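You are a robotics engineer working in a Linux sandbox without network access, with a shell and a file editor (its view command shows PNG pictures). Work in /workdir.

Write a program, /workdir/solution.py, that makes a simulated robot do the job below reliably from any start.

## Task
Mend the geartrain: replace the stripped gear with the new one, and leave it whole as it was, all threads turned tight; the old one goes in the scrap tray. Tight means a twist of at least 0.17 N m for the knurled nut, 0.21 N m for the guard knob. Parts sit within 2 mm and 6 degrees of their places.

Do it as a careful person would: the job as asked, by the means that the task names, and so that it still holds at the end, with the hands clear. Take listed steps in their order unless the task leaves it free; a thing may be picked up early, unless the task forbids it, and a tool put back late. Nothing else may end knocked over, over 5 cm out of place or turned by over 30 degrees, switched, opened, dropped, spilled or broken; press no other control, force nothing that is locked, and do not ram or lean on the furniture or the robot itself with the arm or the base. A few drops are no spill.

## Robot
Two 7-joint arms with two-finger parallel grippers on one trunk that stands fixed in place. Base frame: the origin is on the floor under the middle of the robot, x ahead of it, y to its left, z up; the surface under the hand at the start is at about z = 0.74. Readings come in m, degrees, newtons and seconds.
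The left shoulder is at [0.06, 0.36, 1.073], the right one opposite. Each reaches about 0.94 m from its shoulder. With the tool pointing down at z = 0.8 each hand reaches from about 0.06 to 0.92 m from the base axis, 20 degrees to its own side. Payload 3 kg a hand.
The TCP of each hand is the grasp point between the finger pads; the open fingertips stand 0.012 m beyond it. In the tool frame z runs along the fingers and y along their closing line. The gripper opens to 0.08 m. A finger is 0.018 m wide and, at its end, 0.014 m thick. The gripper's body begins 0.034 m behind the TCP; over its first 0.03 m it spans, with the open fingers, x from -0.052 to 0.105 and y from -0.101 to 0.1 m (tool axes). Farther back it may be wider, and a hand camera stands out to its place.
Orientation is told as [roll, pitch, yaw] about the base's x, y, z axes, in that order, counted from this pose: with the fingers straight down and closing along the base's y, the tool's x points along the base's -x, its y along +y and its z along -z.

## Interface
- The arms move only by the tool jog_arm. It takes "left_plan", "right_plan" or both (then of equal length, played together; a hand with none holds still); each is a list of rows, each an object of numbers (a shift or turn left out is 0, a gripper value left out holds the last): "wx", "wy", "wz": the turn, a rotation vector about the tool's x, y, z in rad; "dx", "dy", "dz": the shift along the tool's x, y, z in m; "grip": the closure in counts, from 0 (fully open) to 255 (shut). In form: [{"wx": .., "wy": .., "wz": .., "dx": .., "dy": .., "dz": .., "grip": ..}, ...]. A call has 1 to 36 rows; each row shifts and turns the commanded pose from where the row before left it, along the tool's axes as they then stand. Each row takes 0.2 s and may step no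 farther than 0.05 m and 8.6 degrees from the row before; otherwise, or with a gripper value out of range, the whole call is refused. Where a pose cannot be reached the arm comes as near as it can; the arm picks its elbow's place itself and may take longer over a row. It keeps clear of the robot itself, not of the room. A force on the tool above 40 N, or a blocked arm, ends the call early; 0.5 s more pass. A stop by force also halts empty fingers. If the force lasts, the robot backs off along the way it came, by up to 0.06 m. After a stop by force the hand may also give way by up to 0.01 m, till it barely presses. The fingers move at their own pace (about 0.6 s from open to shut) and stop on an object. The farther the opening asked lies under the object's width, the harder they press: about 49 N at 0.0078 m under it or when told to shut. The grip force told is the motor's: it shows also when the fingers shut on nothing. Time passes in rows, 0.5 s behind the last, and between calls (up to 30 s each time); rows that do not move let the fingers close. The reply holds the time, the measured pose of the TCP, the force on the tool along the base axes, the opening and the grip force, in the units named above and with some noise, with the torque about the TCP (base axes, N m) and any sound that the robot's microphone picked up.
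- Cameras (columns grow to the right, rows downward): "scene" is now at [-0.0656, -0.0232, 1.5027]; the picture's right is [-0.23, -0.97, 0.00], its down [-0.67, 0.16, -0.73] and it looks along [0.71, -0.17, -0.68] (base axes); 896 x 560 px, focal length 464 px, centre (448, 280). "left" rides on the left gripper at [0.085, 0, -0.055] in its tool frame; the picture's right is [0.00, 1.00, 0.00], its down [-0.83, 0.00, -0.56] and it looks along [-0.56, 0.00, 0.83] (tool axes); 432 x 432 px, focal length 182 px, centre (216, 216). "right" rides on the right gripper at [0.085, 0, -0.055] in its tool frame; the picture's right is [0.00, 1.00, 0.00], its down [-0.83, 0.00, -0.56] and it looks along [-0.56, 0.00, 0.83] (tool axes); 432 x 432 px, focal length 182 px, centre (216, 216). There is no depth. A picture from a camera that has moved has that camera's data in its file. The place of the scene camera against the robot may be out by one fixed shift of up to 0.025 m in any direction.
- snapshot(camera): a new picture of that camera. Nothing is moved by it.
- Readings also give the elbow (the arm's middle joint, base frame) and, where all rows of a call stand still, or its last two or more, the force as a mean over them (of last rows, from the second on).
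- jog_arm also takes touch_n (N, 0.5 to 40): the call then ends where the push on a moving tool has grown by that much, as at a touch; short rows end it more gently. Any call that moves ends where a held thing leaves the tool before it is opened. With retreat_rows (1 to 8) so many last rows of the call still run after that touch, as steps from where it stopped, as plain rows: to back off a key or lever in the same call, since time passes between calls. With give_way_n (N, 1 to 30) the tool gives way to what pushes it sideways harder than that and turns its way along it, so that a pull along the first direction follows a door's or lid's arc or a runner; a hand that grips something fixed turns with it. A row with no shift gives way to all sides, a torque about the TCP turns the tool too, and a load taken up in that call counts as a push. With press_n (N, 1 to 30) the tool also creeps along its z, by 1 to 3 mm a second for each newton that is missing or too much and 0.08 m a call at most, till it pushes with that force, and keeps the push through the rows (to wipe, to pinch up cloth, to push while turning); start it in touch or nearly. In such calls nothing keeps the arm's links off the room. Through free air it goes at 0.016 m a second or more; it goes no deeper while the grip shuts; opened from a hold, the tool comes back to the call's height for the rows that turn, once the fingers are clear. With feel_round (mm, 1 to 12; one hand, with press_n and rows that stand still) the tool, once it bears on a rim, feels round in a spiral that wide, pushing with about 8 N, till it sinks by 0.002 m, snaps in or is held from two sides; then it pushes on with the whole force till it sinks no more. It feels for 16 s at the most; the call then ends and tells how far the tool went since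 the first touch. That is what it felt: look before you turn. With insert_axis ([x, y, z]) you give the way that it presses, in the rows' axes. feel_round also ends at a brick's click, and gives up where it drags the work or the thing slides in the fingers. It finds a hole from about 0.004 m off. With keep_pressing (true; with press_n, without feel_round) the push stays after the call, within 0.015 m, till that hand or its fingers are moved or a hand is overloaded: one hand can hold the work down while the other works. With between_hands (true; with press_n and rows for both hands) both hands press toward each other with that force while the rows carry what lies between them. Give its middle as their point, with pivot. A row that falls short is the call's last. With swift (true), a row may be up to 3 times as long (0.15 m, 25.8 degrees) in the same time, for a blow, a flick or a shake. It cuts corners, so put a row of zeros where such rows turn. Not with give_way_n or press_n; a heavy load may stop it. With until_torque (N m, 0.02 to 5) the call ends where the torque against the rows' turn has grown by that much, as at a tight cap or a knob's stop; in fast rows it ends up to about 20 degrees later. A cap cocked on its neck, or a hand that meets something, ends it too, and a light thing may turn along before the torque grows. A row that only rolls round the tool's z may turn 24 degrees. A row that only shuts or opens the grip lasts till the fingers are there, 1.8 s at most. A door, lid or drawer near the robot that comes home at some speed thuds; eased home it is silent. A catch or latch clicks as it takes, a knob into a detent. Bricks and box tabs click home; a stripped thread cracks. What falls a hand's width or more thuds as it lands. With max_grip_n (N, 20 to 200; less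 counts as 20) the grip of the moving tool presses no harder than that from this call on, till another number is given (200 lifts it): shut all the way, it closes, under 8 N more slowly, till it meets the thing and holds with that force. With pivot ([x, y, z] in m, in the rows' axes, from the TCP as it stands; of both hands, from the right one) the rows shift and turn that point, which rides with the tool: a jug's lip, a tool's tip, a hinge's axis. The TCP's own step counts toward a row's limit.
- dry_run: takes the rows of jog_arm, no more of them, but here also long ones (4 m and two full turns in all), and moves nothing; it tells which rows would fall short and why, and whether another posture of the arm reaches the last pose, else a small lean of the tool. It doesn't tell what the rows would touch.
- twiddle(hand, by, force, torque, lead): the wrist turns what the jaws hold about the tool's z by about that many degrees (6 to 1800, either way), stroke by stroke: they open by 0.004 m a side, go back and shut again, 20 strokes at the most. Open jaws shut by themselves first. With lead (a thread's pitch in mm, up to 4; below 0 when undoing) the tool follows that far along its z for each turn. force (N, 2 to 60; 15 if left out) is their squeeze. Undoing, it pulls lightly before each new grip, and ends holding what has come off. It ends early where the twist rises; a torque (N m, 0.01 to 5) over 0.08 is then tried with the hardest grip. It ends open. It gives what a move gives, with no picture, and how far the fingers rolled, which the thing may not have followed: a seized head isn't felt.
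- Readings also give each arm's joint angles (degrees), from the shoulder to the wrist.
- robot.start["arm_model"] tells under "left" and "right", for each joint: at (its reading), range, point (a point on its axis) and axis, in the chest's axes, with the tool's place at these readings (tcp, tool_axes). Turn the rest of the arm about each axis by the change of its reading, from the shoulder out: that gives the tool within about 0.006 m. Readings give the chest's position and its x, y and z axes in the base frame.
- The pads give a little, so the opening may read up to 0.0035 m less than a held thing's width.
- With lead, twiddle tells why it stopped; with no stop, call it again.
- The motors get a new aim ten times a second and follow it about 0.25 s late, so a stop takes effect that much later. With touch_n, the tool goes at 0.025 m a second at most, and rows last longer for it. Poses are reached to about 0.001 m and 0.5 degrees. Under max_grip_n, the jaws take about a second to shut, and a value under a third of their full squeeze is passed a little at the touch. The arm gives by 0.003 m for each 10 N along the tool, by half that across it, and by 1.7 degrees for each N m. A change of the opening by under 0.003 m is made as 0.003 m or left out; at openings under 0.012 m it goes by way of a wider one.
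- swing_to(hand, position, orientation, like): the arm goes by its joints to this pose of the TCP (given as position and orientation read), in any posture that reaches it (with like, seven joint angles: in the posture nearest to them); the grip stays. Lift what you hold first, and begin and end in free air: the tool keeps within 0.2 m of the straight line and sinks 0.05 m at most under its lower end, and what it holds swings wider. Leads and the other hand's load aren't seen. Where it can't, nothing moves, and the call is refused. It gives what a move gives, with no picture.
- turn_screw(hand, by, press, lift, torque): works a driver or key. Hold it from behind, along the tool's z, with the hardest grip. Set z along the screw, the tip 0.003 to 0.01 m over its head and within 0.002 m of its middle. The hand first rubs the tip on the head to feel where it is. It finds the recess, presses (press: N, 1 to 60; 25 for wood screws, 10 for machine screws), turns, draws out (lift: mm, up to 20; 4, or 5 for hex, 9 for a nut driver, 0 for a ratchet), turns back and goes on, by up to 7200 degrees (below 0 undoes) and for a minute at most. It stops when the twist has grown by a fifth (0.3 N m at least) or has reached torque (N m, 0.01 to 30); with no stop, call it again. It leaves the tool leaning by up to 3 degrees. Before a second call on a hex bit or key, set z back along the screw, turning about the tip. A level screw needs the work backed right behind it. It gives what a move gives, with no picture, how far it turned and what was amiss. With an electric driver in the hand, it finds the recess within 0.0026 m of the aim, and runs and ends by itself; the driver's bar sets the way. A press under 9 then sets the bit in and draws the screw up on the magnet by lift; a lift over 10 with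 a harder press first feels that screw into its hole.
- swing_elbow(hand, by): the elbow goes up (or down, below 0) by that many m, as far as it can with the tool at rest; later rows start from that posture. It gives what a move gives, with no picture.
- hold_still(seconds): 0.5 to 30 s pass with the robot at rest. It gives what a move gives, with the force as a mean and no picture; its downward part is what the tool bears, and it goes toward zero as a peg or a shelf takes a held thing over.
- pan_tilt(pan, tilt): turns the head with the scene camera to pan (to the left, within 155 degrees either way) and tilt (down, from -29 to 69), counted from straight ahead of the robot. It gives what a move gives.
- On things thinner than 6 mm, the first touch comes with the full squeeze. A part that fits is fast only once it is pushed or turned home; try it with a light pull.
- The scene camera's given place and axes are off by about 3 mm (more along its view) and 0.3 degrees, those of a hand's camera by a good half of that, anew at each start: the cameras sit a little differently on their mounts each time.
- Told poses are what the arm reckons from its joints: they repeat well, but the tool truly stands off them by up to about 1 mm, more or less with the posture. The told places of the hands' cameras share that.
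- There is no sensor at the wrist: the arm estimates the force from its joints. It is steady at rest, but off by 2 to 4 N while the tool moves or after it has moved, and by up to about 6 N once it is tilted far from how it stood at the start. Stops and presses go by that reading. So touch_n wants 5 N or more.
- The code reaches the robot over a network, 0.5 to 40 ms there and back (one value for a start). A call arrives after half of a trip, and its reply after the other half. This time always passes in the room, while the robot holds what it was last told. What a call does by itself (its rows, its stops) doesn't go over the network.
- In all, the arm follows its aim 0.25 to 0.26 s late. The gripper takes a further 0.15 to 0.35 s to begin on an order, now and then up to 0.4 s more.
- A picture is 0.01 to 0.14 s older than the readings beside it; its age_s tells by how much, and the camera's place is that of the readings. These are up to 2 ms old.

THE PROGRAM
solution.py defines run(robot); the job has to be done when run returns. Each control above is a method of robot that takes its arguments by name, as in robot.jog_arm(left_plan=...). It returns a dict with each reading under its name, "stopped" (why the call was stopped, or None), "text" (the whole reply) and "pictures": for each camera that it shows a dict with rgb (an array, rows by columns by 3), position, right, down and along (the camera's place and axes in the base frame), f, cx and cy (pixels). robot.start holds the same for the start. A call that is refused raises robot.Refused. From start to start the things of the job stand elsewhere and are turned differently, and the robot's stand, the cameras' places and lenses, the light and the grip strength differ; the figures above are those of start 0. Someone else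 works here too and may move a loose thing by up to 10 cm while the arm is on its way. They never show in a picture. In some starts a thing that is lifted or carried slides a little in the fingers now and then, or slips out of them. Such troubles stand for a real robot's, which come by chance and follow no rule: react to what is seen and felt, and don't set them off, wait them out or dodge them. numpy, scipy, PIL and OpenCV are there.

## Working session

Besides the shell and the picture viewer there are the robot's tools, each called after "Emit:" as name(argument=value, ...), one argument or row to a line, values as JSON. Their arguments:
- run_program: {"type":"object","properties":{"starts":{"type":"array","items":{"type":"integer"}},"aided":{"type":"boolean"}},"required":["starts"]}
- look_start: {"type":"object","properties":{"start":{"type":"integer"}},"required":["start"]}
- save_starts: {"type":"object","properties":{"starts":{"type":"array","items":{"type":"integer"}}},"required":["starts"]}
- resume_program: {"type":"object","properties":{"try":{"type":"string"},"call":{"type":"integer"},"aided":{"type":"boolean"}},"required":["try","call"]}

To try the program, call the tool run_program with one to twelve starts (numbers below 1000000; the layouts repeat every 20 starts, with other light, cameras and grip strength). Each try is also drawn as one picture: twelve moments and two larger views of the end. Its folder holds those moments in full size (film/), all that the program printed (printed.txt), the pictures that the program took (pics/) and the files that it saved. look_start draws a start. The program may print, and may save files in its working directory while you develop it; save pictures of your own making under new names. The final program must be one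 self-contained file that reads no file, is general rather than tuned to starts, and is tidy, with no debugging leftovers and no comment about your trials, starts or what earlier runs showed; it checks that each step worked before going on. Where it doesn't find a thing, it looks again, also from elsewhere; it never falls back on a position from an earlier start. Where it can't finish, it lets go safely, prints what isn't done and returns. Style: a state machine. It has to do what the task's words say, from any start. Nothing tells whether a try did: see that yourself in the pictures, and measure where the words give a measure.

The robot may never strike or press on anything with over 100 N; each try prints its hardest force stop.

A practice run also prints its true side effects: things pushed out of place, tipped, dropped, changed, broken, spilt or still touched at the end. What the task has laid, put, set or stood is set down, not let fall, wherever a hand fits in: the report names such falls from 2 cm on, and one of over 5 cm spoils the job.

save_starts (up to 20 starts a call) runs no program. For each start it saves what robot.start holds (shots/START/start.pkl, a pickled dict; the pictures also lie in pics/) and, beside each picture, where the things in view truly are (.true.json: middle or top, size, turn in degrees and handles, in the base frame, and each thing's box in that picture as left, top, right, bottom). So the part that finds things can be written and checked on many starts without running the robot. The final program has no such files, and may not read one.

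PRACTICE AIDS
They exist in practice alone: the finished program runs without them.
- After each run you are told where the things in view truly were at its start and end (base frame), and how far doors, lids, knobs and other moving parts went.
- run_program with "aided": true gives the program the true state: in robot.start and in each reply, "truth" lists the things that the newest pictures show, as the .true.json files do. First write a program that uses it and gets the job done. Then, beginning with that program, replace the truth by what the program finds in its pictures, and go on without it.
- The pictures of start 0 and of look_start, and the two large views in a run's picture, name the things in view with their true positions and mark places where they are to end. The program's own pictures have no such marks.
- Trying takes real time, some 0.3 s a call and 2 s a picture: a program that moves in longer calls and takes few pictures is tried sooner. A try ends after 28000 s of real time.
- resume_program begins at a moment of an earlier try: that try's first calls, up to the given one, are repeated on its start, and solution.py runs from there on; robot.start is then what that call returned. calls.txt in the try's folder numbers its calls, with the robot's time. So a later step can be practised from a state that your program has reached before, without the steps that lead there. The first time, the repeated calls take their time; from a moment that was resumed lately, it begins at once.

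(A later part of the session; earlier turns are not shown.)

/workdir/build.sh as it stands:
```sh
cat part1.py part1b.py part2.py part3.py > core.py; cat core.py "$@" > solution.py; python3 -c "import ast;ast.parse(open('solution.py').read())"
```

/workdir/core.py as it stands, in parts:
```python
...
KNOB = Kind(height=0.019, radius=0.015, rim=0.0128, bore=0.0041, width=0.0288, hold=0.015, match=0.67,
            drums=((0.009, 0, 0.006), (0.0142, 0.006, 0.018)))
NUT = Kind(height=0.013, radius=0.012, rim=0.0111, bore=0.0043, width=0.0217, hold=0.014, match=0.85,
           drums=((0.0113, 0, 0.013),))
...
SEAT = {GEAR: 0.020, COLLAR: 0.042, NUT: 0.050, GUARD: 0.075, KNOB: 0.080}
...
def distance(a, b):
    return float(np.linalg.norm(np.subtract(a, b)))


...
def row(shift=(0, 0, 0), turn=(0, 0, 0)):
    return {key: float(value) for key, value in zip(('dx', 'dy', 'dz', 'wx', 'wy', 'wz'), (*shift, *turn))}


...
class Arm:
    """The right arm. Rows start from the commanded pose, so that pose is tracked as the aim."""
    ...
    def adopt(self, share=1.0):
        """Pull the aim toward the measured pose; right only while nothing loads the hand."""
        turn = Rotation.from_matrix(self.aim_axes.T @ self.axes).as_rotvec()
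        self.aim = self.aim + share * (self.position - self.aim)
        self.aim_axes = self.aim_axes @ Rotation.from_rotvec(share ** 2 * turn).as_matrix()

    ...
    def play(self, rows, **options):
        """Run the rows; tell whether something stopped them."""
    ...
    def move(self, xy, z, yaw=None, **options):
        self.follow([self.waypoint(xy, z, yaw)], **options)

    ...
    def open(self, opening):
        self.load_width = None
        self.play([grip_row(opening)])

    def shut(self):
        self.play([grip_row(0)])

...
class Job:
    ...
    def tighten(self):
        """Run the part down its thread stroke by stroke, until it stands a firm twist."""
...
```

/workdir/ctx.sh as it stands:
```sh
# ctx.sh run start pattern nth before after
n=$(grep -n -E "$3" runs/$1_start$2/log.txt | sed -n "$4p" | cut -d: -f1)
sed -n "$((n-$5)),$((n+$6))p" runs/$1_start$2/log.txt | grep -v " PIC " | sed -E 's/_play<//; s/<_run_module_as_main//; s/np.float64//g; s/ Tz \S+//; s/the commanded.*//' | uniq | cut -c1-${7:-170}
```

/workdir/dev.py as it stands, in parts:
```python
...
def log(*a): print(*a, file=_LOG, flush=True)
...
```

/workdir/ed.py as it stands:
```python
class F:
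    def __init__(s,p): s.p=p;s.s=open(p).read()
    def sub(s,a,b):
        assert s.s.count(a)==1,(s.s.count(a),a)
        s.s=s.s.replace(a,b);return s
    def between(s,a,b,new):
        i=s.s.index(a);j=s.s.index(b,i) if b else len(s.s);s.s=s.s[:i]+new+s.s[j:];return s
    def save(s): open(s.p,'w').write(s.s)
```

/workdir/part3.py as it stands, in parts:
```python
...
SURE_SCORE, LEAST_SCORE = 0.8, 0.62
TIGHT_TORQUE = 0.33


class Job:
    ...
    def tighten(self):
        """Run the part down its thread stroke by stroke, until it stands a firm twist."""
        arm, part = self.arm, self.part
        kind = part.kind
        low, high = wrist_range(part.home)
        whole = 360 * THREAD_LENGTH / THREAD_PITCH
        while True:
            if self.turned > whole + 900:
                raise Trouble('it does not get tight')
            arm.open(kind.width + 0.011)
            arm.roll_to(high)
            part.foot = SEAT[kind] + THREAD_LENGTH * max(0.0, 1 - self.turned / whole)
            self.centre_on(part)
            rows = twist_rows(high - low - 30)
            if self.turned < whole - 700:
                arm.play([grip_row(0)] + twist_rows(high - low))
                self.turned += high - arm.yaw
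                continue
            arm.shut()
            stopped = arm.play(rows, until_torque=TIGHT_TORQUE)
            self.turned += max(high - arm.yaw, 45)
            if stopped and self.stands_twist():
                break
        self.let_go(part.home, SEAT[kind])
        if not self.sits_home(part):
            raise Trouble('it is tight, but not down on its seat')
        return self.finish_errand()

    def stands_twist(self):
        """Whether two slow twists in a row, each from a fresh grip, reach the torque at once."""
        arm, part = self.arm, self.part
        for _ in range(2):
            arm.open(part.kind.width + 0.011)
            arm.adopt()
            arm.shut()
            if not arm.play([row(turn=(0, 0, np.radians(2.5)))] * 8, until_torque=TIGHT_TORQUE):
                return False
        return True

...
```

Emit:
run_program(
  starts=[303,312,313,314,315,316,317,318,319],
  aided=true,
)

```text
start 303: the program ran to its end; ended at 973 s after 577 calls; force stops 0; side effects: none; picture: runs/030_start303/film.png
truly, at the start (base frame, m): small gear middle [0.665, -0.026, 0.771], turned -90.0 degrees; thrust collar middle [0.665, -0.026, 0.786], turned -90.0 degrees; new gear middle [0.581, -0.298, 0.751], turned 25.0 degrees; thrust collar middle [0.665, -0.072, 0.786], turned -90.0 degrees; large gear middle [0.665, -0.126, 0.771], turned -90.0 degrees; thrust collar middle [0.665, -0.126, 0.786], turned -90.0 degrees; gear guard middle [0.665, -0.08, 0.828], turned -90.0 degrees; knurled nut middle [0.665, -0.026, 0.797], turned -90.0 degrees; knurled nut middle [0.665, -0.072, 0.797], turned -90.0 degrees; knurled nut middle [0.665, -0.126, 0.797], turned -90.0 degrees; guard knob middle [0.665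, 0.016, 0.829], turned -90.0 degrees; guard knob middle [0.665, -0.176, 0.829], turned -90.0 degrees; stripped gear middle [0.665, -0.072, 0.771], turned -90.0 degrees; scrap tray top [0.708, 0.102, 0.744], turned -179.0 degrees; scrap tray middle [0.708, 0.102, 0.754], turned -179.0 degrees; gear leaflet middle [0.934, 0.157, 0.873], turned -94.0 degrees
truly, at the end (base frame, m): small gear middle [0.665, -0.026, 0.771], turned -90.0 degrees; thrust collar middle [0.665, -0.026, 0.786], turned -90.0 degrees; new gear middle [0.665, -0.072, 0.771], turned 76.0 degrees; thrust collar middle [0.665, -0.072, 0.786], turned -91.0 degrees; large gear middle [0.665, -0.126, 0.771], turned -90.0 degrees; thrust collar middle [0.665, -0.126, 0.786], turned -90.0 degrees; gear guard middle [0.665, -0.08, 0.828], turned -90.0 degrees; knurled nut middle [0.665, -0.026, 0.797], turned -90.0 degrees; knurled nut middle [0.665, -0.072, 0.797], turned -62.0 degrees; knurled nut middle [0.665, -0.126, 0.797], turned -90.0 degrees; guard knob middle [0.665, 0.016, 0.829], turned -69.0 degrees; guard knob middle [0.665, -0.176, 0.829], turned -82.0 degrees; stripped gear middle [0.706, 0.101, 0.755], turned 35.0 degrees; scrap tray top [0.708, 0.102, 0.744], turned -179.0 degrees; scrap tray middle [0.708, 0.102, 0.754], turned -179.0 degrees
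tray belief shifted (0.02, 0.095)
Scrap the stripped gear: it does not show in the tray.
The geartrain is mended and the stripped gear is in the scrap tray.

start 312: the program ran to its end; ended at 895 s after 523 calls; force stops 0; side effects: none; picture: runs/030_start312/film.png
truly, at the start (base frame, m): small gear middle [0.665, -0.076, 0.771], turned -90.0 degrees; thrust collar middle [0.665, -0.076, 0.786], turned -90.0 degrees; new gear middle [0.572, -0.426, 0.751], turned -3.0 degrees; thrust collar middle [0.665, -0.122, 0.786], turned -90.0 degrees; large gear middle [0.665, -0.176, 0.771], turned -90.0 degrees; thrust collar middle [0.665, -0.176, 0.786], turned -90.0 degrees; gear guard middle [0.665, -0.13, 0.828], turned -90.0 degrees; knurled nut middle [0.665, -0.076, 0.797], turned -90.0 degrees; knurled nut middle [0.665, -0.122, 0.797], turned -90.0 degrees; knurled nut middle [0.665, -0.176, 0.797], turned -90.0 degrees; guard knob middle [0.665, -0.034, 0.829], turned -90.0 degrees; guard knob middle [0.665, -0.226, 0.829], turned -90.0 degrees; stripped gear middle [0.665, -0.122, 0.771], turned -90.0 degrees; scrap tray top [0.67, 0.13, 0.744], turned -90.0 degrees; scrap tray middle [0.67, 0.13, 0.754], turned -90.0 degrees; gear leaflet middle [0.918, 0.166, 0.873], turned -86.0 degrees
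truly, at the end (base frame, m): small gear middle [0.665, -0.076, 0.771], turned -90.0 degrees; thrust collar middle [0.665, -0.076, 0.786], turned -90.0 degrees; new gear middle [0.665, -0.122, 0.771], turned 48.0 degrees; thrust collar middle [0.665, -0.122, 0.786], turned -90.0 degrees; large gear middle [0.665, -0.176, 0.771], turned -90.0 degrees; thrust collar middle [0.665, -0.176, 0.786], turned -90.0 degrees; gear guard middle [0.666, -0.13, 0.828], turned -90.0 degrees; knurled nut middle [0.665, -0.076, 0.797], turned -90.0 degrees; knurled nut middle [0.665, -0.122, 0.797], turned -64.0 degrees; knurled nut middle [0.665, -0.176, 0.797], turned -90.0 degrees; guard knob middle [0.665, -0.034, 0.829], turned -81.0 degrees; guard knob middle [0.665, -0.226, 0.829], turned -78.0 degrees; stripped gear middle [0.667, 0.129, 0.755], turned -135.0 degrees; scrap tray top [0.67, 0.13, 0.744], turned -90.0 degrees; scrap tray middle [0.67, 0.13, 0.754], turned -90.0 degrees; fuse cover middle [0.62, 0.595, 0.776], turned -90.0 degrees
The geartrain is mended and the stripped gear is in the scrap tray.

start 313: the program ran to its end; ended at 940 s after 556 calls; force stops 0; side effects: none; picture: runs/030_start313/film.png
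truly, at the start (base frame, m): small gear middle [0.715, 0.024, 0.771], turned -90.0 degrees; thrust collar middle [0.715, 0.024, 0.786], turned -90.0 degrees; new gear middle [0.752, -0.217, 0.751], turned 116.0 degrees; thrust collar middle [0.715, -0.022, 0.786], turned -90.0 degrees; large gear middle [0.715, -0.076, 0.771], turned -90.0 degrees; thrust collar middle [0.715, -0.076, 0.786], turned -90.0 degrees; gear guard middle [0.715, -0.03, 0.828], turned -90.0 degrees; knurled nut middle [0.715, 0.024, 0.797], turned -90.0 degrees; knurled nut middle [0.715, -0.022, 0.797], turned -90.0 degrees; knurled nut middle [0.715, -0.076, 0.797], turned -90.0 degrees; guard knob middle [0.715, 0.066, 0.829], turned -90.0 degrees; guard knob middle [0.715, -0.126, 0.829], turned -90.0 degrees; stripped gear middle [0.715, -0.022, 0.771], turned -90.0 degrees; scrap tray top [0.71, 0.163, 0.744], turned 24.0 degrees; scrap tray middle [0.71, 0.163, 0.754], turned 24.0 degrees
truly, at the end (base frame, m): small gear middle [0.715, 0.024, 0.771], turned -90.0 degrees; thrust collar middle [0.715, 0.024, 0.786], turned -90.0 degrees; new gear middle [0.715, -0.022, 0.771], turned -160.0 degrees; thrust collar middle [0.715, -0.021, 0.786], turned -96.0 degrees; large gear middle [0.715, -0.076, 0.771], turned -90.0 degrees; thrust collar middle [0.715, -0.076, 0.786], turned -90.0 degrees; gear guard middle [0.716, -0.031, 0.828], turned -90.0 degrees; knurled nut middle [0.715, 0.024, 0.797], turned -90.0 degrees; knurled nut middle [0.715, -0.022, 0.797], turned -63.0 degrees; knurled nut middle [0.715, -0.076, 0.797], turned -90.0 degrees; guard knob middle [0.715, 0.066, 0.829], turned -75.0 degrees; guard knob middle [0.715, -0.126, 0.829], turned -69.0 degrees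; stripped gear middle [0.708, 0.159, 0.755], turned -71.0 degrees; scrap tray top [0.71, 0.163, 0.744], turned 24.0 degrees; scrap tray middle [0.71, 0.163, 0.754], turned 24.0 degrees
Fit the left knob: it slid in the fingers.
The geartrain is mended and the stripped gear is in the scrap tray.

start 314: the program ran to its end; ended at 953 s after 571 calls; force stops 0; side effects: none; picture: runs/030_start314/film.png
truly, at the start (base frame, m): small gear middle [0.665, -0.176, 0.771], turned -90.0 degrees; thrust collar middle [0.665, -0.176, 0.786], turned -90.0 degrees; new gear middle [0.584, -0.361, 0.751], turned -77.0 degrees; thrust collar middle [0.665, -0.222, 0.786], turned -90.0 degrees; large gear middle [0.665, -0.276, 0.771], turned -90.0 degrees; thrust collar middle [0.665, -0.276, 0.786], turned -90.0 degrees; gear guard middle [0.665, -0.23, 0.828], turned -90.0 degrees; knurled nut middle [0.665, -0.176, 0.797], turned -90.0 degrees; knurled nut middle [0.665, -0.222, 0.797], turned -90.0 degrees; knurled nut middle [0.665, -0.276, 0.797], turned -90.0 degrees; guard knob middle [0.665, -0.134, 0.829], turned -90.0 degrees; guard knob middle [0.665, -0.326, 0.829], turned -90.0 degrees; stripped gear middle [0.665, -0.222, 0.771], turned -90.0 degrees; scrap tray top [0.67, 0.03, 0.744], turned -90.0 degrees; scrap tray middle [0.67, 0.03, 0.754], turned -90.0 degrees
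truly, at the end (base frame, m): small gear middle [0.665, -0.176, 0.771], turned -90.0 degrees; thrust collar middle [0.665, -0.176, 0.786], turned -90.0 degrees; new gear middle [0.665, -0.222, 0.771], turned -21.0 degrees; thrust collar middle [0.665, -0.222, 0.786], turned -90.0 degrees; large gear middle [0.665, -0.276, 0.771], turned -90.0 degrees; thrust collar middle [0.665, -0.276, 0.786], turned -90.0 degrees; gear guard middle [0.666, -0.23, 0.828], turned -90.0 degrees; knurled nut middle [0.665, -0.176, 0.797], turned -90.0 degrees; knurled nut middle [0.665, -0.222, 0.797], turned -66.0 degrees; knurled nut middle [0.665, -0.276, 0.797], turned -90.0 degrees; guard knob middle [0.665, -0.134, 0.829], turned -73.0 degrees; guard knob middle [0.665, -0.326, 0.829], turned -84.0 degrees; stripped gear middle [0.67, 0.03, 0.755], turned -135.0 degrees; scrap tray top [0.67, 0.03, 0.744], turned -90.0 degrees; scrap tray middle [0.67, 0.03, 0.754], turned -90.0 degrees; fuse cover middle [0.62, 0.495, 0.776], turned -90.0 degrees
tray belief shifted (0.02, 0.095)
Scrap the stripped gear: it does not show in the tray.
The geartrain is mended and the stripped gear is in the scrap tray.

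start 315: the program ran to its end; ended at 1025 s after 617 calls; force stops 0; side effects: none; picture: runs/030_start315/film.png
truly, at the start (base frame, m): small gear middle [0.715, -0.076, 0.771], turned -90.0 degrees; thrust collar middle [0.715, -0.076, 0.786], turned -90.0 degrees; new gear middle [0.638, -0.291, 0.751], turned 141.0 degrees; thrust collar middle [0.715, -0.122, 0.786], turned -90.0 degrees; large gear middle [0.715, -0.176, 0.771], turned -90.0 degrees; thrust collar middle [0.715, -0.176, 0.786], turned -90.0 degrees; gear guard middle [0.715, -0.13, 0.828], turned -90.0 degrees; knurled nut middle [0.715, -0.076, 0.797], turned -90.0 degrees; knurled nut middle [0.715, -0.122, 0.797], turned -90.0 degrees; knurled nut middle [0.715, -0.176, 0.797], turned -90.0 degrees; guard knob middle [0.715, -0.034, 0.829], turned -90.0 degrees; guard knob middle [0.715, -0.226, 0.829], turned -90.0 degrees; stripped gear middle [0.715, -0.122, 0.771], turned -90.0 degrees; scrap tray top [0.731, 0.063, 0.744], turned -160.0 degrees; scrap tray middle [0.731, 0.063, 0.754], turned -160.0 degrees; gear leaflet middle [0.952, 0.17, 0.873], turned -91.0 degrees
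truly, at the end (base frame, m): small gear middle [0.715, -0.076, 0.771], turned -90.0 degrees; new gear middle [0.715, -0.122, 0.771], turned -173.0 degrees; thrust collar middle [0.715, -0.121, 0.786], turned -119.0 degrees; large gear middle [0.715, -0.176, 0.771], turned -90.0 degrees; thrust collar middle [0.715, -0.176, 0.786], turned -90.0 degrees; gear guard middle [0.716, -0.13, 0.828], turned -90.0 degrees; knurled nut middle [0.715, -0.076, 0.797], turned -90.0 degrees; knurled nut middle [0.715, -0.122, 0.797], turned 143.0 degrees; knurled nut middle [0.715, -0.176, 0.797], turned -90.0 degrees; guard knob middle [0.715, -0.034, 0.829], turned -79.0 degrees; guard knob middle [0.715, -0.226, 0.829], turned -82.0 degrees; stripped gear middle [0.731, 0.06, 0.755], turned -35.0 degrees; scrap tray top [0.731, 0.063, 0.744], turned -160.0 degrees; scrap tray middle [0.731, 0.063, 0.754], turned -160.0 degrees
Park the nut: it slipped out of the fingers.
Pick the collar: it is not where it was.
The geartrain is mended and the stripped gear is in the scrap tray.

start 316: the program ran to its end; ended at 898 s after 522 calls; force stops 0; side effects: none; picture: runs/030_start316/film.png
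truly, at the start (base frame, m): small gear middle [0.715, -0.076, 0.771], turned -90.0 degrees; new gear middle [0.719, -0.36, 0.751], turned -103.0 degrees; thrust collar middle [0.715, -0.122, 0.786], turned -90.0 degrees; large gear middle [0.715, -0.176, 0.771], turned -90.0 degrees; thrust collar middle [0.715, -0.176, 0.786], turned -90.0 degrees; gear guard middle [0.715, -0.13, 0.828], turned -90.0 degrees; knurled nut middle [0.715, -0.076, 0.797], turned -90.0 degrees; knurled nut middle [0.715, -0.122, 0.797], turned -90.0 degrees; knurled nut middle [0.715, -0.176, 0.797], turned -90.0 degrees; guard knob middle [0.715, -0.034, 0.829], turned -90.0 degrees; guard knob middle [0.715, -0.226, 0.829], turned -90.0 degrees; stripped gear middle [0.715, -0.122, 0.771], turned -90.0 degrees; scrap tray top [0.72, 0.13, 0.744], turned -90.0 degrees; scrap tray middle [0.72, 0.13, 0.754], turned -90.0 degrees; gear leaflet middle [0.951, 0.112, 0.873], turned -95.0 degrees
truly, at the end (base frame, m): small gear middle [0.715, -0.076, 0.771], turned -90.0 degrees; thrust collar middle [0.715, -0.076, 0.786], turned -90.0 degrees; new gear middle [0.715, -0.122, 0.771], turned -49.0 degrees; thrust collar middle [0.715, -0.122, 0.786], turned -91.0 degrees; large gear middle [0.715, -0.176, 0.771], turned -90.0 degrees; thrust collar middle [0.715, -0.176, 0.786], turned -90.0 degrees; gear guard middle [0.716, -0.13, 0.828], turned -90.0 degrees; knurled nut middle [0.715, -0.076, 0.797], turned -90.0 degrees; knurled nut middle [0.715, -0.122, 0.797], turned -67.0 degrees; knurled nut middle [0.715, -0.176, 0.797], turned -90.0 degrees; guard knob middle [0.715, -0.034, 0.829], turned -73.0 degrees; guard knob middle [0.715, -0.226, 0.829], turned -73.0 degrees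; stripped gear middle [0.717, 0.129, 0.755], turned -135.0 degrees; scrap tray top [0.72, 0.13, 0.744], turned -90.0 degrees; scrap tray middle [0.72, 0.13, 0.754], turned -90.0 degrees
The geartrain is mended and the stripped gear is in the scrap tray.

start 317: the program ran to its end; ended at 1117 s after 660 calls; force stops 0; side effects: none; picture: runs/030_start317/film.png
truly, at the start (base frame, m): small gear middle [0.715, -0.076, 0.771], turned -90.0 degrees; new gear middle [0.757, -0.347, 0.751], turned -52.0 degrees; large gear middle [0.715, -0.176, 0.771], turned -90.0 degrees; thrust collar middle [0.715, -0.176, 0.786], turned -90.0 degrees; gear guard middle [0.715, -0.13, 0.828], turned -90.0 degrees; knurled nut middle [0.715, -0.076, 0.797], turned -90.0 degrees; knurled nut middle [0.715, -0.122, 0.797], turned -90.0 degrees; knurled nut middle [0.715, -0.176, 0.797], turned -90.0 degrees; guard knob middle [0.715, -0.034, 0.829], turned -90.0 degrees; guard knob middle [0.715, -0.226, 0.829], turned -90.0 degrees; stripped gear middle [0.715, -0.122, 0.771], turned -90.0 degrees; scrap tray top [0.72, 0.13, 0.744], turned -90.0 degrees; scrap tray middle [0.72, 0.13, 0.754], turned -90.0 degrees
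truly, at the end (base frame, m): small gear middle [0.715, -0.076, 0.771], turned -90.0 degrees; thrust collar middle [0.715, -0.076, 0.786], turned -90.0 degrees; new gear middle [0.715, -0.122, 0.771], turned -7.0 degrees; thrust collar middle [0.715, -0.122, 0.786], turned -90.0 degrees; large gear middle [0.715, -0.176, 0.771], turned -90.0 degrees; thrust collar middle [0.715, -0.176, 0.786], turned -90.0 degrees; gear guard middle [0.715, -0.131, 0.828], turned -90.0 degrees; knurled nut middle [0.715, -0.076, 0.797], turned -90.0 degrees; knurled nut middle [0.715, -0.122, 0.797], turned -13.0 degrees; knurled nut middle [0.715, -0.176, 0.797], turned -90.0 degrees; guard knob middle [0.715, -0.034, 0.829], turned -79.0 degrees; guard knob middle [0.715, -0.226, 0.829], turned -96.0 degrees; stripped gear middle [0.718, 0.128, 0.755], turned -135.0 degrees; scrap tray top [0.72, 0.13, 0.744], turned -90.0 degrees; scrap tray middle [0.72, 0.13, 0.754], turned -90.0 degrees
Fit the nut: it slipped out of the fingers.
Fit the nut: it slipped out of the fingers.
Pick the right knob: it is not where it was.
The geartrain is mended and the stripped gear is in the scrap tray.

start 318: the program ran to its end; ended at 1158 s after 682 calls; force stops 0; side effects: none; picture: runs/030_start318/film.png
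truly, at the start (base frame, m): small gear middle [0.715, -0.176, 0.771], turned -90.0 degrees; thrust collar middle [0.715, -0.176, 0.786], turned -90.0 degrees; new gear middle [0.691, -0.444, 0.751], turned 41.0 degrees; thrust collar middle [0.715, -0.222, 0.786], turned -90.0 degrees; large gear middle [0.715, -0.276, 0.771], turned -90.0 degrees; thrust collar middle [0.715, -0.276, 0.786], turned -90.0 degrees; gear guard middle [0.715, -0.23, 0.828], turned -90.0 degrees; knurled nut middle [0.715, -0.176, 0.797], turned -90.0 degrees; knurled nut middle [0.715, -0.222, 0.797], turned -90.0 degrees; knurled nut middle [0.715, -0.276, 0.797], turned -90.0 degrees; guard knob middle [0.715, -0.134, 0.829], turned -90.0 degrees; guard knob middle [0.715, -0.326, 0.829], turned -90.0 degrees; stripped gear middle [0.715, -0.222, 0.771], turned -90.0 degrees; scrap tray top [0.72, 0.03, 0.744], turned -90.0 degrees; scrap tray middle [0.72, 0.03, 0.754], turned -90.0 degrees
truly, at the end (base frame, m): small gear middle [0.715, -0.176, 0.771], turned -90.0 degrees; thrust collar middle [0.715, -0.176, 0.786], turned -90.0 degrees; new gear middle [0.715, -0.222, 0.771], turned 76.0 degrees; thrust collar middle [0.715, -0.222, 0.786], turned -93.0 degrees; large gear middle [0.715, -0.276, 0.771], turned -90.0 degrees; thrust collar middle [0.715, -0.276, 0.786], turned -90.0 degrees; gear guard middle [0.715, -0.229, 0.828], turned -90.0 degrees; knurled nut middle [0.715, -0.176, 0.797], turned -90.0 degrees; knurled nut middle [0.715, -0.222, 0.797], turned -62.0 degrees; knurled nut middle [0.715, -0.276, 0.797], turned -90.0 degrees; guard knob middle [0.715, -0.134, 0.829], turned -117.0 degrees; guard knob middle [0.715, -0.326, 0.829], turned -72.0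 degrees; stripped gear middle [0.72, 0.03, 0.755], turned -135.0 degrees; scrap tray top [0.72, 0.03, 0.744], turned -90.0 degrees; scrap tray middle [0.72, 0.03, 0.754], turned -90.0 degrees; fuse cover middle [0.67, 0.495, 0.776], turned -90.0 degrees
Park the collar: it slipped out of the fingers.
tray belief shifted (0.02, 0.095)
Scrap the stripped gear: it does not show in the tray.
Fit the left knob: it slipped out of the fingers.
The geartrain is mended and the stripped gear is in the scrap tray.

start 319: the program ran to its end; ended at 1151 s after 671 calls; force stops 0; side effects: none; picture: runs/030_start319/film.png
truly, at the start (base frame, m): small gear middle [0.715, -0.076, 0.771], turned -90.0 degrees; thrust collar middle [0.715, -0.076, 0.786], turned -90.0 degrees; new gear middle [0.66, -0.336, 0.751], turned 41.0 degrees; thrust collar middle [0.715, -0.122, 0.786], turned -90.0 degrees; large gear middle [0.715, -0.176, 0.771], turned -90.0 degrees; thrust collar middle [0.715, -0.176, 0.786], turned -90.0 degrees; gear guard middle [0.715, -0.13, 0.828], turned -90.0 degrees; knurled nut middle [0.715, -0.076, 0.797], turned -90.0 degrees; knurled nut middle [0.715, -0.122, 0.797], turned -90.0 degrees; knurled nut middle [0.715, -0.176, 0.797], turned -90.0 degrees; guard knob middle [0.715, -0.034, 0.829], turned -90.0 degrees; guard knob middle [0.715, -0.226, 0.829], turned -90.0 degrees; stripped gear middle [0.715, -0.122, 0.771], turned -90.0 degrees; scrap tray top [0.72, 0.13, 0.744], turned -90.0 degrees; scrap tray middle [0.72, 0.13, 0.754], turned -90.0 degrees
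truly, at the end (base frame, m): small gear middle [0.715, -0.076, 0.771], turned -90.0 degrees; thrust collar middle [0.715, -0.076, 0.786], turned -90.0 degrees; new gear middle [0.715, -0.122, 0.771], turned 90.0 degrees; thrust collar middle [0.715, -0.122, 0.786], turned -89.0 degrees; large gear middle [0.715, -0.176, 0.771], turned -90.0 degrees; thrust collar middle [0.715, -0.176, 0.786], turned -90.0 degrees; gear guard middle [0.715, -0.131, 0.828], turned -90.0 degrees; knurled nut middle [0.715, -0.076, 0.797], turned -90.0 degrees; knurled nut middle [0.715, -0.122, 0.797], turned -60.0 degrees; knurled nut middle [0.715, -0.176, 0.797], turned -90.0 degrees; guard knob middle [0.715, -0.034, 0.829], turned -81.0 degrees; guard knob middle [0.715, -0.226, 0.829], turned -85.0 degrees; stripped gear middle [0.716, 0.123, 0.755], turned -134.0 degrees; scrap tray top [0.72, 0.13, 0.744], turned -90.0 degrees; scrap tray middle [0.72, 0.13, 0.754], turned -90.0 degrees
tray belief shifted (0.02, 0.095)
Scrap the stripped gear: it does not show in the tray.
Fit the nut: it slid in the fingers.
The geartrain is mended and the stripped gear is in the scrap tray.
```

```bash
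cd /workdir; grep -n -E "STATE (tighten|next|inspect)" runs/030_start312/log.txt | tail -8; sh ctx.sh 030 312 "STATE fetch guard" 2 16 0 190
cat > tq.py <<'E'

def run(robot):
    arm = Arm(robot)
    t = robot.snapshot(camera='right')['truth']
    over_nut = not any(x['name'] == 'gear guard' and x['centre'][2] > 0.8 for x in t)
    name, kind = ('knurled nut', NUT) if over_nut else ('guard knob', KNOB)
    def true(xy):
        t = [x for x in robot.snapshot(camera='right')['truth'] if x['name'] == name and distance(x['centre'][:2], xy) < 0.01]
        return t[0]['yaw'] if t else None
    targets = [(0.665, -0.122)] if over_nut else [(0.665, -0.034), (0.665, -0.226)]
    for k, xy in enumerate(targets):
        xy = np.array(xy); z = 0.74 + SEAT[kind] + kind.hold
        arm.move(arm.aim[:2], z + 0.05); arm.move(xy, z + 0.05, 60); arm.open(kind.width + 0.011); arm.move(xy, z, step=0.005, touch_n=12)
        arm.shut(); base = robot.hold_still(seconds=1.0)['right_ft_torque'][2]; out = []
        print(name, xy, 'true yaw', true(xy), 'base', base)
        for i in range(16):
            arm.play([row(turn=(0, 0, np.radians(1.5 if i < 8 else 3))), row()])
            tz = robot.hold_still(seconds=0.6)['right_ft_torque'][2] - base
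            out.append('%.0f:%.2f:%s' % (60 - arm.reading['right_orientation'][2], tz, true(xy)))
            if abs(tz) > 0.6: break
        print(' '.join(out))
        arm.open(kind.width + 0.011); arm.adopt(); print('after', true(xy), robot.hold_still(seconds=1.0)['right_ft_torque'][2])
E
sh build.sh tq.py
```

```text
410:== STATE tighten nut
463:== STATE next None
492:== STATE next None
526:== STATE tighten right knob
579:== STATE next None
613:== STATE tighten left knob
666:== STATE next None
667:== STATE inspect None
348 shut<tighten t 624.3 p [0.6644, -0.1217, 0.8038] o [0.0, 0.0, 161.0] F [-1.8, -2.9, -1.7] w 0.0216 g 39.1   
349 tighten t 625.8 p [0.6649, -0.1221, 0.8034] o [0.0, -0.3, 82.2] F [-1.6, -1.5, -1.2] w 0.0218 g 39.1 {'until_torque': 0.33} stopped in row 5: the torque grew by the amount asked; 
350 open<stands_twist<tighten t 626.9 p [0.6649, -0.1221, 0.8035] o [0.0, -0.3, 82.2] F [-1.2, -1.7, -1.3] w 0.0328 g 0.2   
351 shut<stands_twist<tighten t 628.0 p [0.6649, -0.1221, 0.8034] o [0.0, -0.3, 82.2] F [-2.6, -2.3, -0.7] w 0.0218 g 38.9   
352 stands_twist<tighten t 629.0 p [0.6649, -0.122, 0.8034] o [0.0, -0.4, 80.4] F [-0.5, -1.3, -1.7] w 0.0218 g 39.5 {'until_torque': 0.33} stopped in row 3: the torque grew by the amount as
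353 open<stands_twist<tighten t 630.1 p [0.6649, -0.122, 0.8034] o [0.0, -0.4, 80.4] F [-1.4, -1.8, -1.8] w 0.0328 g 0.0   
354 shut<stands_twist<tighten t 631.4 p [0.6649, -0.122, 0.8035] o [0.0, -0.4, 80.4] F [-1.2, -2.0, -1.4] w 0.0218 g 38.8   
355 stands_twist<tighten t 632.4 p [0.6649, -0.122, 0.8035] o [0.0, -0.4, 79.2] F [0.2, -0.2, -1.5] w 0.0218 g 39.2 {'until_torque': 0.33} stopped in row 3: the torque grew by the amount ask
   > stands_twist True
356 open<let_go<tighten t 633.5 p [0.6649, -0.122, 0.8035] o [0.0, -0.4, 79.7] F [-1.5, -1.2, -1.6] w 0.0339 g 0.1   
357 move<let_go<tighten t 634.8 p [0.6644, -0.122, 0.8335] o [0.0, 0.1, 79.7] F [-0.8, -1.2, -1.8] w 0.0339 g 0.0   
     TRUE knurled nut [0.665, -0.122, 0.797] -64.0 0
   > ring_near [0.6649, -0.1213]
   > sits_home True
== STATE next None
== STATE fetch guard
```

Emit:
resume_program(
  try="030_start312",
  call=523,
  aided=true,
)

```text
start 312: the program crashed; ended at 895 s after 0 calls; force stops 0; side effects: none; picture: runs/031_start312/film.png
truly, at the start (base frame, m): small gear middle [0.665, -0.076, 0.771], turned -90.0 degrees; thrust collar middle [0.665, -0.076, 0.786], turned -90.0 degrees; new gear middle [0.572, -0.426, 0.751], turned -3.0 degrees; thrust collar middle [0.665, -0.122, 0.786], turned -90.0 degrees; large gear middle [0.665, -0.176, 0.771], turned -90.0 degrees; thrust collar middle [0.665, -0.176, 0.786], turned -90.0 degrees; gear guard middle [0.665, -0.13, 0.828], turned -90.0 degrees; knurled nut middle [0.665, -0.076, 0.797], turned -90.0 degrees; knurled nut middle [0.665, -0.122, 0.797], turned -90.0 degrees; knurled nut middle [0.665, -0.176, 0.797], turned -90.0 degrees; guard knob middle [0.665, -0.034, 0.829], turned -90.0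 degrees; guard knob middle [0.665, -0.226, 0.829], turned -90.0 degrees; stripped gear middle [0.665, -0.122, 0.771], turned -90.0 degrees; scrap tray top [0.67, 0.13, 0.744], turned -90.0 degrees; scrap tray middle [0.67, 0.13, 0.754], turned -90.0 degrees; gear leaflet middle [0.918, 0.166, 0.873], turned -86.0 degrees
truly, at the end (base frame, m): small gear middle [0.665, -0.076, 0.771], turned -90.0 degrees; thrust collar middle [0.665, -0.076, 0.786], turned -90.0 degrees; new gear middle [0.665, -0.122, 0.771], turned 48.0 degrees; thrust collar middle [0.665, -0.122, 0.786], turned -90.0 degrees; large gear middle [0.665, -0.176, 0.771], turned -90.0 degrees; thrust collar middle [0.665, -0.176, 0.786], turned -90.0 degrees; gear guard middle [0.666, -0.13, 0.828], turned -90.0 degrees; knurled nut middle [0.665, -0.076, 0.797], turned -90.0 degrees; knurled nut middle [0.665, -0.122, 0.797], turned -64.0 degrees; knurled nut middle [0.665, -0.176, 0.797], turned -90.0 degrees; guard knob middle [0.665, -0.034, 0.829], turned -81.0 degrees; guard knob middle [0.665, -0.226, 0.829], turned -78.0 degrees; stripped gear middle [0.667, 0.129, 0.755], turned -135.0 degrees; scrap tray top [0.67, 0.13, 0.744], turned -90.0 degrees; scrap tray middle [0.67, 0.13, 0.754], turned -90.0 degrees; fuse cover middle [0.62, 0.595, 0.776], turned -90.0 degrees
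Traceback (most recent call last):
  File "solution.py", line 1805, in run
    arm = Arm(robot)
  File "solution.py", line 662, in __init__
    picture = robot.start['pictures']['right']
              ~~~~~~~~~~~~~~~~~~~~~~~^^^^^^^^^
KeyError: 'right'
```

```bash
cd /workdir; python3 - <<'E'
from ed import F
F('tq.py').sub("    arm = Arm(robot)\n","    robot.start['pictures'] = robot.snapshot(camera='right')['pictures']\n    arm = Arm(robot)\n").save()
E
sh build.sh tq.py
```

```text
(no output)
```

Emit:
resume_program(
  try="030_start312",
  call=523,
  aided=true,
)

```text
start 312: the program ran to its end; ended at 988 s after 118 calls; force stops 0; side effects: none; picture: runs/032_start312/film.png
truly, at the start (base frame, m): small gear middle [0.665, -0.076, 0.771], turned -90.0 degrees; thrust collar middle [0.665, -0.076, 0.786], turned -90.0 degrees; new gear middle [0.572, -0.426, 0.751], turned -3.0 degrees; thrust collar middle [0.665, -0.122, 0.786], turned -90.0 degrees; large gear middle [0.665, -0.176, 0.771], turned -90.0 degrees; thrust collar middle [0.665, -0.176, 0.786], turned -90.0 degrees; gear guard middle [0.665, -0.13, 0.828], turned -90.0 degrees; knurled nut middle [0.665, -0.076, 0.797], turned -90.0 degrees; knurled nut middle [0.665, -0.122, 0.797], turned -90.0 degrees; knurled nut middle [0.665, -0.176, 0.797], turned -90.0 degrees; guard knob middle [0.665, -0.034, 0.829], turned -90.0 degrees; guard knob middle [0.665, -0.226, 0.829], turned -90.0 degrees; stripped gear middle [0.665, -0.122, 0.771], turned -90.0 degrees; scrap tray top [0.67, 0.13, 0.744], turned -90.0 degrees; scrap tray middle [0.67, 0.13, 0.754], turned -90.0 degrees; gear leaflet middle [0.918, 0.166, 0.873], turned -86.0 degrees
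truly, at the end (base frame, m): small gear middle [0.665, -0.076, 0.771], turned -90.0 degrees; thrust collar middle [0.665, -0.076, 0.786], turned -90.0 degrees; new gear middle [0.665, -0.122, 0.771], turned 48.0 degrees; thrust collar middle [0.665, -0.122, 0.786], turned -90.0 degrees; large gear middle [0.665, -0.176, 0.771], turned -90.0 degrees; thrust collar middle [0.665, -0.176, 0.786], turned -90.0 degrees; gear guard middle [0.666, -0.13, 0.828], turned -90.0 degrees; knurled nut middle [0.665, -0.076, 0.797], turned -90.0 degrees; knurled nut middle [0.665, -0.122, 0.797], turned -64.0 degrees; knurled nut middle [0.665, -0.176, 0.797], turned -90.0 degrees; guard knob middle [0.665, -0.034, 0.829], turned -84.0 degrees; guard knob middle [0.665, -0.226, 0.829], turned -83.0 degrees; stripped gear middle [0.667, 0.129, 0.755], turned -135.0 degrees; scrap tray top [0.67, 0.13, 0.744], turned -90.0 degrees; pump leaflet middle [0.916, -0.35, 0.873], turned 90.0 degrees; scrap tray middle [0.67, 0.13, 0.754], turned -90.0 degrees
guard knob [ 0.665 -0.034] true yaw -81.0 base 0.38
1:-0.18:-82.0 2:0.22:-82.0 4:0.16:-82.0 5:-0.33:-82.0 7:-0.39:-83.0 8:-0.19:-83.0 10:-0.49:-83.0 12:-0.34:-83.0 15:-0.43:-83.0 18:-0.32:-83.0 21:-0.01:-83.0 23:-0.15:-83.0 26:-0.16:-84.0 30:-0.27:-84.0 33:0.13:-84.0 36:-0.19:-84.0
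after -84.0 -0.02
guard knob [ 0.665 -0.226] true yaw -78.0 base 0.26
1:-0.12:-78.0 3:-0.15:-79.0 4:-0.14:-79.0 6:-0.01:-79.0 7:-0.03:-79.0 9:-0.27:-79.0 10:-0.36:-80.0 12:-0.35:-80.0 14:-0.05:-80.0 18:0.00:-80.0 20:0.27:-80.0 23:0.01:-82.0 27:0.00:-83.0 30:-0.30:-83.0 33:-0.20:-83.0 36:-0.40:-83.0
after -83.0 -0.01
```

Emit:
resume_program(
  try="030_start312",
  call=357,
  aided=true,
)

```text
start 312: the program ran to its end; ended at 678 s after 60 calls; force stops 0; side effects: none; picture: runs/033_start312/film.png
truly, at the start (base frame, m): small gear middle [0.665, -0.076, 0.771], turned -90.0 degrees; thrust collar middle [0.665, -0.076, 0.786], turned -90.0 degrees; new gear middle [0.572, -0.426, 0.751], turned -3.0 degrees; thrust collar middle [0.665, -0.122, 0.786], turned -90.0 degrees; large gear middle [0.665, -0.176, 0.771], turned -90.0 degrees; thrust collar middle [0.665, -0.176, 0.786], turned -90.0 degrees; gear guard middle [0.665, -0.13, 0.828], turned -90.0 degrees; knurled nut middle [0.665, -0.076, 0.797], turned -90.0 degrees; knurled nut middle [0.665, -0.122, 0.797], turned -90.0 degrees; knurled nut middle [0.665, -0.176, 0.797], turned -90.0 degrees; guard knob middle [0.665, -0.034, 0.829], turned -90.0 degrees; guard knob middle [0.665, -0.226, 0.829], turned -90.0 degrees; stripped gear middle [0.665, -0.122, 0.771], turned -90.0 degrees; scrap tray top [0.67, 0.13, 0.744], turned -90.0 degrees; scrap tray middle [0.67, 0.13, 0.754], turned -90.0 degrees; gear leaflet middle [0.918, 0.166, 0.873], turned -86.0 degrees
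truly, at the end (base frame, m): small gear middle [0.665, -0.076, 0.771], turned -90.0 degrees; thrust collar middle [0.665, -0.076, 0.786], turned -90.0 degrees; new gear middle [0.665, -0.122, 0.771], turned 48.0 degrees; thrust collar middle [0.665, -0.122, 0.786], turned -92.0 degrees; large gear middle [0.665, -0.176, 0.771], turned -90.0 degrees; thrust collar middle [0.665, -0.176, 0.786], turned -90.0 degrees; gear guard middle [0.499, -0.13, 0.754], turned -90.0 degrees; knurled nut middle [0.665, -0.076, 0.797], turned -90.0 degrees; knurled nut middle [0.665, -0.122, 0.797], turned -68.0 degrees; knurled nut middle [0.665, -0.176, 0.797], turned -90.0 degrees; guard knob middle [0.5, 0.031, 0.749], turned 154.0 degrees; guard knob middle [0.5, -0.29, 0.749], turned 169.0 degrees; stripped gear middle [0.667, 0.129, 0.755], turned -135.0 degrees; scrap tray top [0.67, 0.13, 0.744], turned -90.0 degrees; scrap tray middle [0.67, 0.13, 0.754], turned -90.0 degrees; pump leaflet middle [0.916, -0.35, 0.873], turned 90.0 degrees
knurled nut [ 0.665 -0.122] true yaw -64.0 base 0.09
1:0.03:-64.0 3:0.18:-65.0 4:-0.03:-65.0 6:0.06:-65.0 7:0.04:-65.0 9:-0.06:-66.0 10:0.12:-66.0 12:0.03:-66.0 15:-0.02:-66.0 18:-0.02:-66.0 21:0.10:-66.0 24:-0.01:-67.0 27:0.06:-67.0 30:0.08:-67.0 33:0.11:-68.0 36:-0.17:-68.0
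after -68.0 -0.1
```

```bash
cd /workdir; python3 - <<'E'
from ed import F
F('tq.py').between("        arm.move(arm.aim[:2], z + 0.05)", None, '''        arm.move(arm.aim[:2], z + 0.05); arm.move(xy, z + 0.05, 130); arm.open(kind.width + 0.011)
        def twist(limit):
            y = arm.reading['right_orientation'][2]
            s = arm.play([row(turn=(0, 0, np.radians(2.5)))] * 8, until_torque=limit)
            return '%.2f:%s/%.0f' % (limit, 'STOP' if s else 'free', y - arm.reading['right_orientation'][2])
        print(name, 'air', ' '.join(twist(t) for t in (0.05, 0.08, 0.1, 0.12, 0.15, 0.2)))
        arm.move(xy, z + 0.05, 130); arm.move(xy, z, step=0.005, touch_n=12)
        out = [str(true(xy))]
        for limit in (0.33, 0.4, 0.5, 0.6, 0.7, 0.85, 1.0):
            arm.shut(); out.append(twist(limit)); arm.open(kind.width + 0.011); arm.adopt(); out.append('(%s)' % true(xy))
        print(' '.join(out))
''').save()
E
sh build.sh tq.py
```

```text
(no output)
```

Emit:
resume_program(
  try="030_start312",
  call=523,
  aided=true,
)

```text
start 312: the program ran to its end; ended at 1002 s after 82 calls; force stops 0; side effects: none; picture: runs/034_start312/film.png
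truly, at the start (base frame, m): small gear middle [0.665, -0.076, 0.771], turned -90.0 degrees; thrust collar middle [0.665, -0.076, 0.786], turned -90.0 degrees; new gear middle [0.572, -0.426, 0.751], turned -3.0 degrees; thrust collar middle [0.665, -0.122, 0.786], turned -90.0 degrees; large gear middle [0.665, -0.176, 0.771], turned -90.0 degrees; thrust collar middle [0.665, -0.176, 0.786], turned -90.0 degrees; gear guard middle [0.665, -0.13, 0.828], turned -90.0 degrees; knurled nut middle [0.665, -0.076, 0.797], turned -90.0 degrees; knurled nut middle [0.665, -0.122, 0.797], turned -90.0 degrees; knurled nut middle [0.665, -0.176, 0.797], turned -90.0 degrees; guard knob middle [0.665, -0.034, 0.829], turned -90.0 degrees; guard knob middle [0.665, -0.226, 0.829], turned -90.0 degrees; stripped gear middle [0.665, -0.122, 0.771], turned -90.0 degrees; scrap tray top [0.67, 0.13, 0.744], turned -90.0 degrees; scrap tray middle [0.67, 0.13, 0.754], turned -90.0 degrees; gear leaflet middle [0.918, 0.166, 0.873], turned -86.0 degrees
truly, at the end (base frame, m): small gear middle [0.665, -0.076, 0.771], turned -90.0 degrees; thrust collar middle [0.665, -0.076, 0.786], turned -90.0 degrees; new gear middle [0.665, -0.122, 0.771], turned 48.0 degrees; thrust collar middle [0.665, -0.122, 0.786], turned -90.0 degrees; large gear middle [0.665, -0.176, 0.771], turned -90.0 degrees; thrust collar middle [0.665, -0.176, 0.786], turned -90.0 degrees; gear guard middle [0.666, -0.13, 0.828], turned -90.0 degrees; knurled nut middle [0.665, -0.076, 0.797], turned -90.0 degrees; knurled nut middle [0.665, -0.122, 0.797], turned -64.0 degrees; knurled nut middle [0.665, -0.176, 0.797], turned -90.0 degrees; guard knob middle [0.665, -0.034, 0.829], turned -86.0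 degrees; guard knob middle [0.665, -0.226, 0.829], turned -85.0 degrees; stripped gear middle [0.667, 0.129, 0.755], turned -135.0 degrees; scrap tray top [0.67, 0.13, 0.744], turned -90.0 degrees; pump leaflet middle [0.916, -0.35, 0.873], turned 90.0 degrees; scrap tray middle [0.67, 0.13, 0.754], turned -90.0 degrees
guard knob air 0.05:STOP/2 0.08:STOP/19 0.10:free/20 0.12:STOP/19 0.15:free/20 0.20:free/20
-81.0 0.33:STOP/1 (-81.0) 0.40:STOP/1 (-82.0) 0.50:STOP/3 (-83.0) 0.60:STOP/2 (-84.0) 0.70:free/20 (-85.0) 0.85:free/20 (-85.0) 1.00:free/20 (-86.0)
guard knob air 0.05:free/20 0.08:STOP/5 0.10:free/20 0.12:free/20 0.15:free/20 0.20:free/20
-78.0 0.33:STOP/1 (-78.0) 0.40:STOP/1 (-78.0) 0.50:STOP/1 (-78.0) 0.60:free/19 (-80.0) 0.70:free/20 (-83.0) 0.85:free/19 (-84.0) 1.00:free/20 (-85.0)
```

Emit:
resume_program(
  try="030_start312",
  call=357,
  aided=true,
)

```text
start 312: the program ran to its end; ended at 690 s after 42 calls; force stops 0; side effects: none; picture: runs/035_start312/film.png
truly, at the start (base frame, m): small gear middle [0.665, -0.076, 0.771], turned -90.0 degrees; thrust collar middle [0.665, -0.076, 0.786], turned -90.0 degrees; new gear middle [0.572, -0.426, 0.751], turned -3.0 degrees; thrust collar middle [0.665, -0.122, 0.786], turned -90.0 degrees; large gear middle [0.665, -0.176, 0.771], turned -90.0 degrees; thrust collar middle [0.665, -0.176, 0.786], turned -90.0 degrees; gear guard middle [0.665, -0.13, 0.828], turned -90.0 degrees; knurled nut middle [0.665, -0.076, 0.797], turned -90.0 degrees; knurled nut middle [0.665, -0.122, 0.797], turned -90.0 degrees; knurled nut middle [0.665, -0.176, 0.797], turned -90.0 degrees; guard knob middle [0.665, -0.034, 0.829], turned -90.0 degrees; guard knob middle [0.665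, -0.226, 0.829], turned -90.0 degrees; stripped gear middle [0.665, -0.122, 0.771], turned -90.0 degrees; scrap tray top [0.67, 0.13, 0.744], turned -90.0 degrees; scrap tray middle [0.67, 0.13, 0.754], turned -90.0 degrees; gear leaflet middle [0.918, 0.166, 0.873], turned -86.0 degrees
truly, at the end (base frame, m): small gear middle [0.665, -0.076, 0.771], turned -90.0 degrees; thrust collar middle [0.665, -0.076, 0.786], turned -90.0 degrees; new gear middle [0.665, -0.122, 0.771], turned 48.0 degrees; thrust collar middle [0.665, -0.122, 0.786], turned -92.0 degrees; large gear middle [0.665, -0.176, 0.771], turned -90.0 degrees; thrust collar middle [0.665, -0.176, 0.786], turned -90.0 degrees; gear guard middle [0.499, -0.13, 0.754], turned -90.0 degrees; knurled nut middle [0.665, -0.076, 0.797], turned -90.0 degrees; knurled nut middle [0.665, -0.122, 0.797], turned -68.0 degrees; knurled nut middle [0.665, -0.176, 0.797], turned -90.0 degrees; guard knob middle [0.5, 0.031, 0.749], turned 154.0 degrees; guard knob middle [0.5, -0.29, 0.749], turned 169.0 degrees; stripped gear middle [0.667, 0.129, 0.755], turned -135.0 degrees; scrap tray top [0.67, 0.13, 0.744], turned -90.0 degrees; scrap tray middle [0.67, 0.13, 0.754], turned -90.0 degrees; pump leaflet middle [0.916, -0.35, 0.873], turned 90.0 degrees
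knurled nut air 0.05:STOP/11 0.08:free/20 0.10:STOP/10 0.12:free/20 0.15:free/20 0.20:free/20
-64.0 0.33:free/20 (-65.0) 0.40:STOP/10 (-66.0) 0.50:free/19 (-66.0) 0.60:free/20 (-67.0) 0.70:free/20 (-67.0) 0.85:free/20 (-68.0) 1.00:free/20 (-68.0)
```

```bash
cd /workdir; sh build.sh; cat > /tmp/s.py <<'E'
import glob,re
rows=[]
for f in sorted(glob.glob('runs/0[123]*_start*/log.txt')):
    t=open(f).read()
    for m in re.finditer(r'== STATE tighten (nut|right knob|left knob)\n(.*?)(?=== STATE)',t,re.S):
        b=m.group(2)
        if 'until_torque' not in b: continue
        g=[float(x) for x in re.findall(r' g ([\d.]+) \{.until',b)]
        rows.append((m.group(1)=='nut',round(max(g)),b.count('stands_twist False'),len(re.findall(r'^\d+ (?:_w<)?tighten.*until_torque',b,re.M)),f[5:17],'stands_twist True' in b))
import collections
for nut in (True,False):
    d=collections.defaultdict(list)
    for r in rows:
        if r[0]==nut: d[r[1]//2*2].append('%d/%d%s'%(r[2],r[3],'' if r[5] else '!'))
    print('nut' if nut else 'knob')
    for g in sorted(d): print(' grip',g,' '.join(d[g][-22:]))
E
python3 /tmp/s.py
```

```text
nut
 grip 36 0/3 0/0 0/0 0/4
 grip 38 2/5 0/4 1/4 2/6 0/0 3/7 1/5
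 grip 40 0/4 2/0 0/4 0/4 0/4
 grip 42 0/0 0/4 2/6 4/8
 grip 44 1/6 0/4 0/0 0/0 0/0 0/0 0/0 0/5 3/7 1/5 1/5 1/5 0/4 0/4
 grip 46 0/4 1/5 0/4 0/4 0/4 1/0 0/0 0/4 1/5
 grip 48 0/5 0/4 3/0 0/0
 grip 50 0/4 0/0! 0/0! 0/0! 0/0! 1/5
 grip 52 0/0! 0/0! 0/0! 0/0!
knob
 grip 36 0/3 0/4 0/0 0/0 0/4 0/4
 grip 38 1/4 0/4 0/4 0/4 0/4 0/4 0/0 0/4 0/4 0/4 0/4 0/4 0/4 0/4
 grip 40 0/4 0/4 0/0 0/4 1/4 0/4 0/4
 grip 42 0/0 0/0 0/0 0/0 0/0 0/0 0/4 0/4 1/5 0/4 0/4 0/4
 grip 44 0/4 0/0 0/0 0/0 0/0 0/0 0/0 0/0 0/4 1/5 1/5 0/4 0/4 1/5 0/4 0/4 1/4 0/4 0/4 0/4 0/4 0/4
 grip 46 0/4 0/4 1/5 0/4 0/4 0/4 0/4 0/4 0/4 0/0 0/0 0/0 0/0 0/0 0/4 0/4 0/4
 grip 48 0/4 0/4 1/4 0/4 0/4
 grip 50 0/4 0/4 0/4 0/4
```

```bash
cd /workdir; python3 - <<'E'
from ed import F
F('part3.py').sub("TIGHT_TORQUE = 0.33\n","TIGHT_TORQUE = {NUT: 0.27, KNOB: 0.33}  # N m: what counts as tight, and a margin for the arm's estimate\n") \
 .sub("arm.play(rows, until_torque=TIGHT_TORQUE)","arm.play(rows, until_torque=TIGHT_TORQUE[kind])") \
 .sub("* 8, until_torque=TIGHT_TORQUE):","* 8, until_torque=TIGHT_TORQUE[part.kind]):").save()
E
sh build.sh; diff bak4/solution.py solution.py | grep -c '^[<>]'; grep -n "TIGHT_TORQUE" solution.py; grep -n -i -E "pickle|open\(['\"]|truth|debug|log\(\*" solution.py; python3 -c "import solution"; md5sum solution.py; mkdir -p bak5; cp part*.py solution.py bak5/
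```

```text
56
1095:TIGHT_TORQUE = {NUT: 0.27, KNOB: 0.33}  # N m: what counts as tight, and a margin for the arm's estimate
1743:            stopped = arm.play(rows, until_torque=TIGHT_TORQUE[kind])
1759:            if not arm.play([row(turn=(0, 0, np.radians(2.5)))] * 8, until_torque=TIGHT_TORQUE[part.kind]):
4880098e6c8ff8eba3ca50ffe8dd4799  solution.py
```

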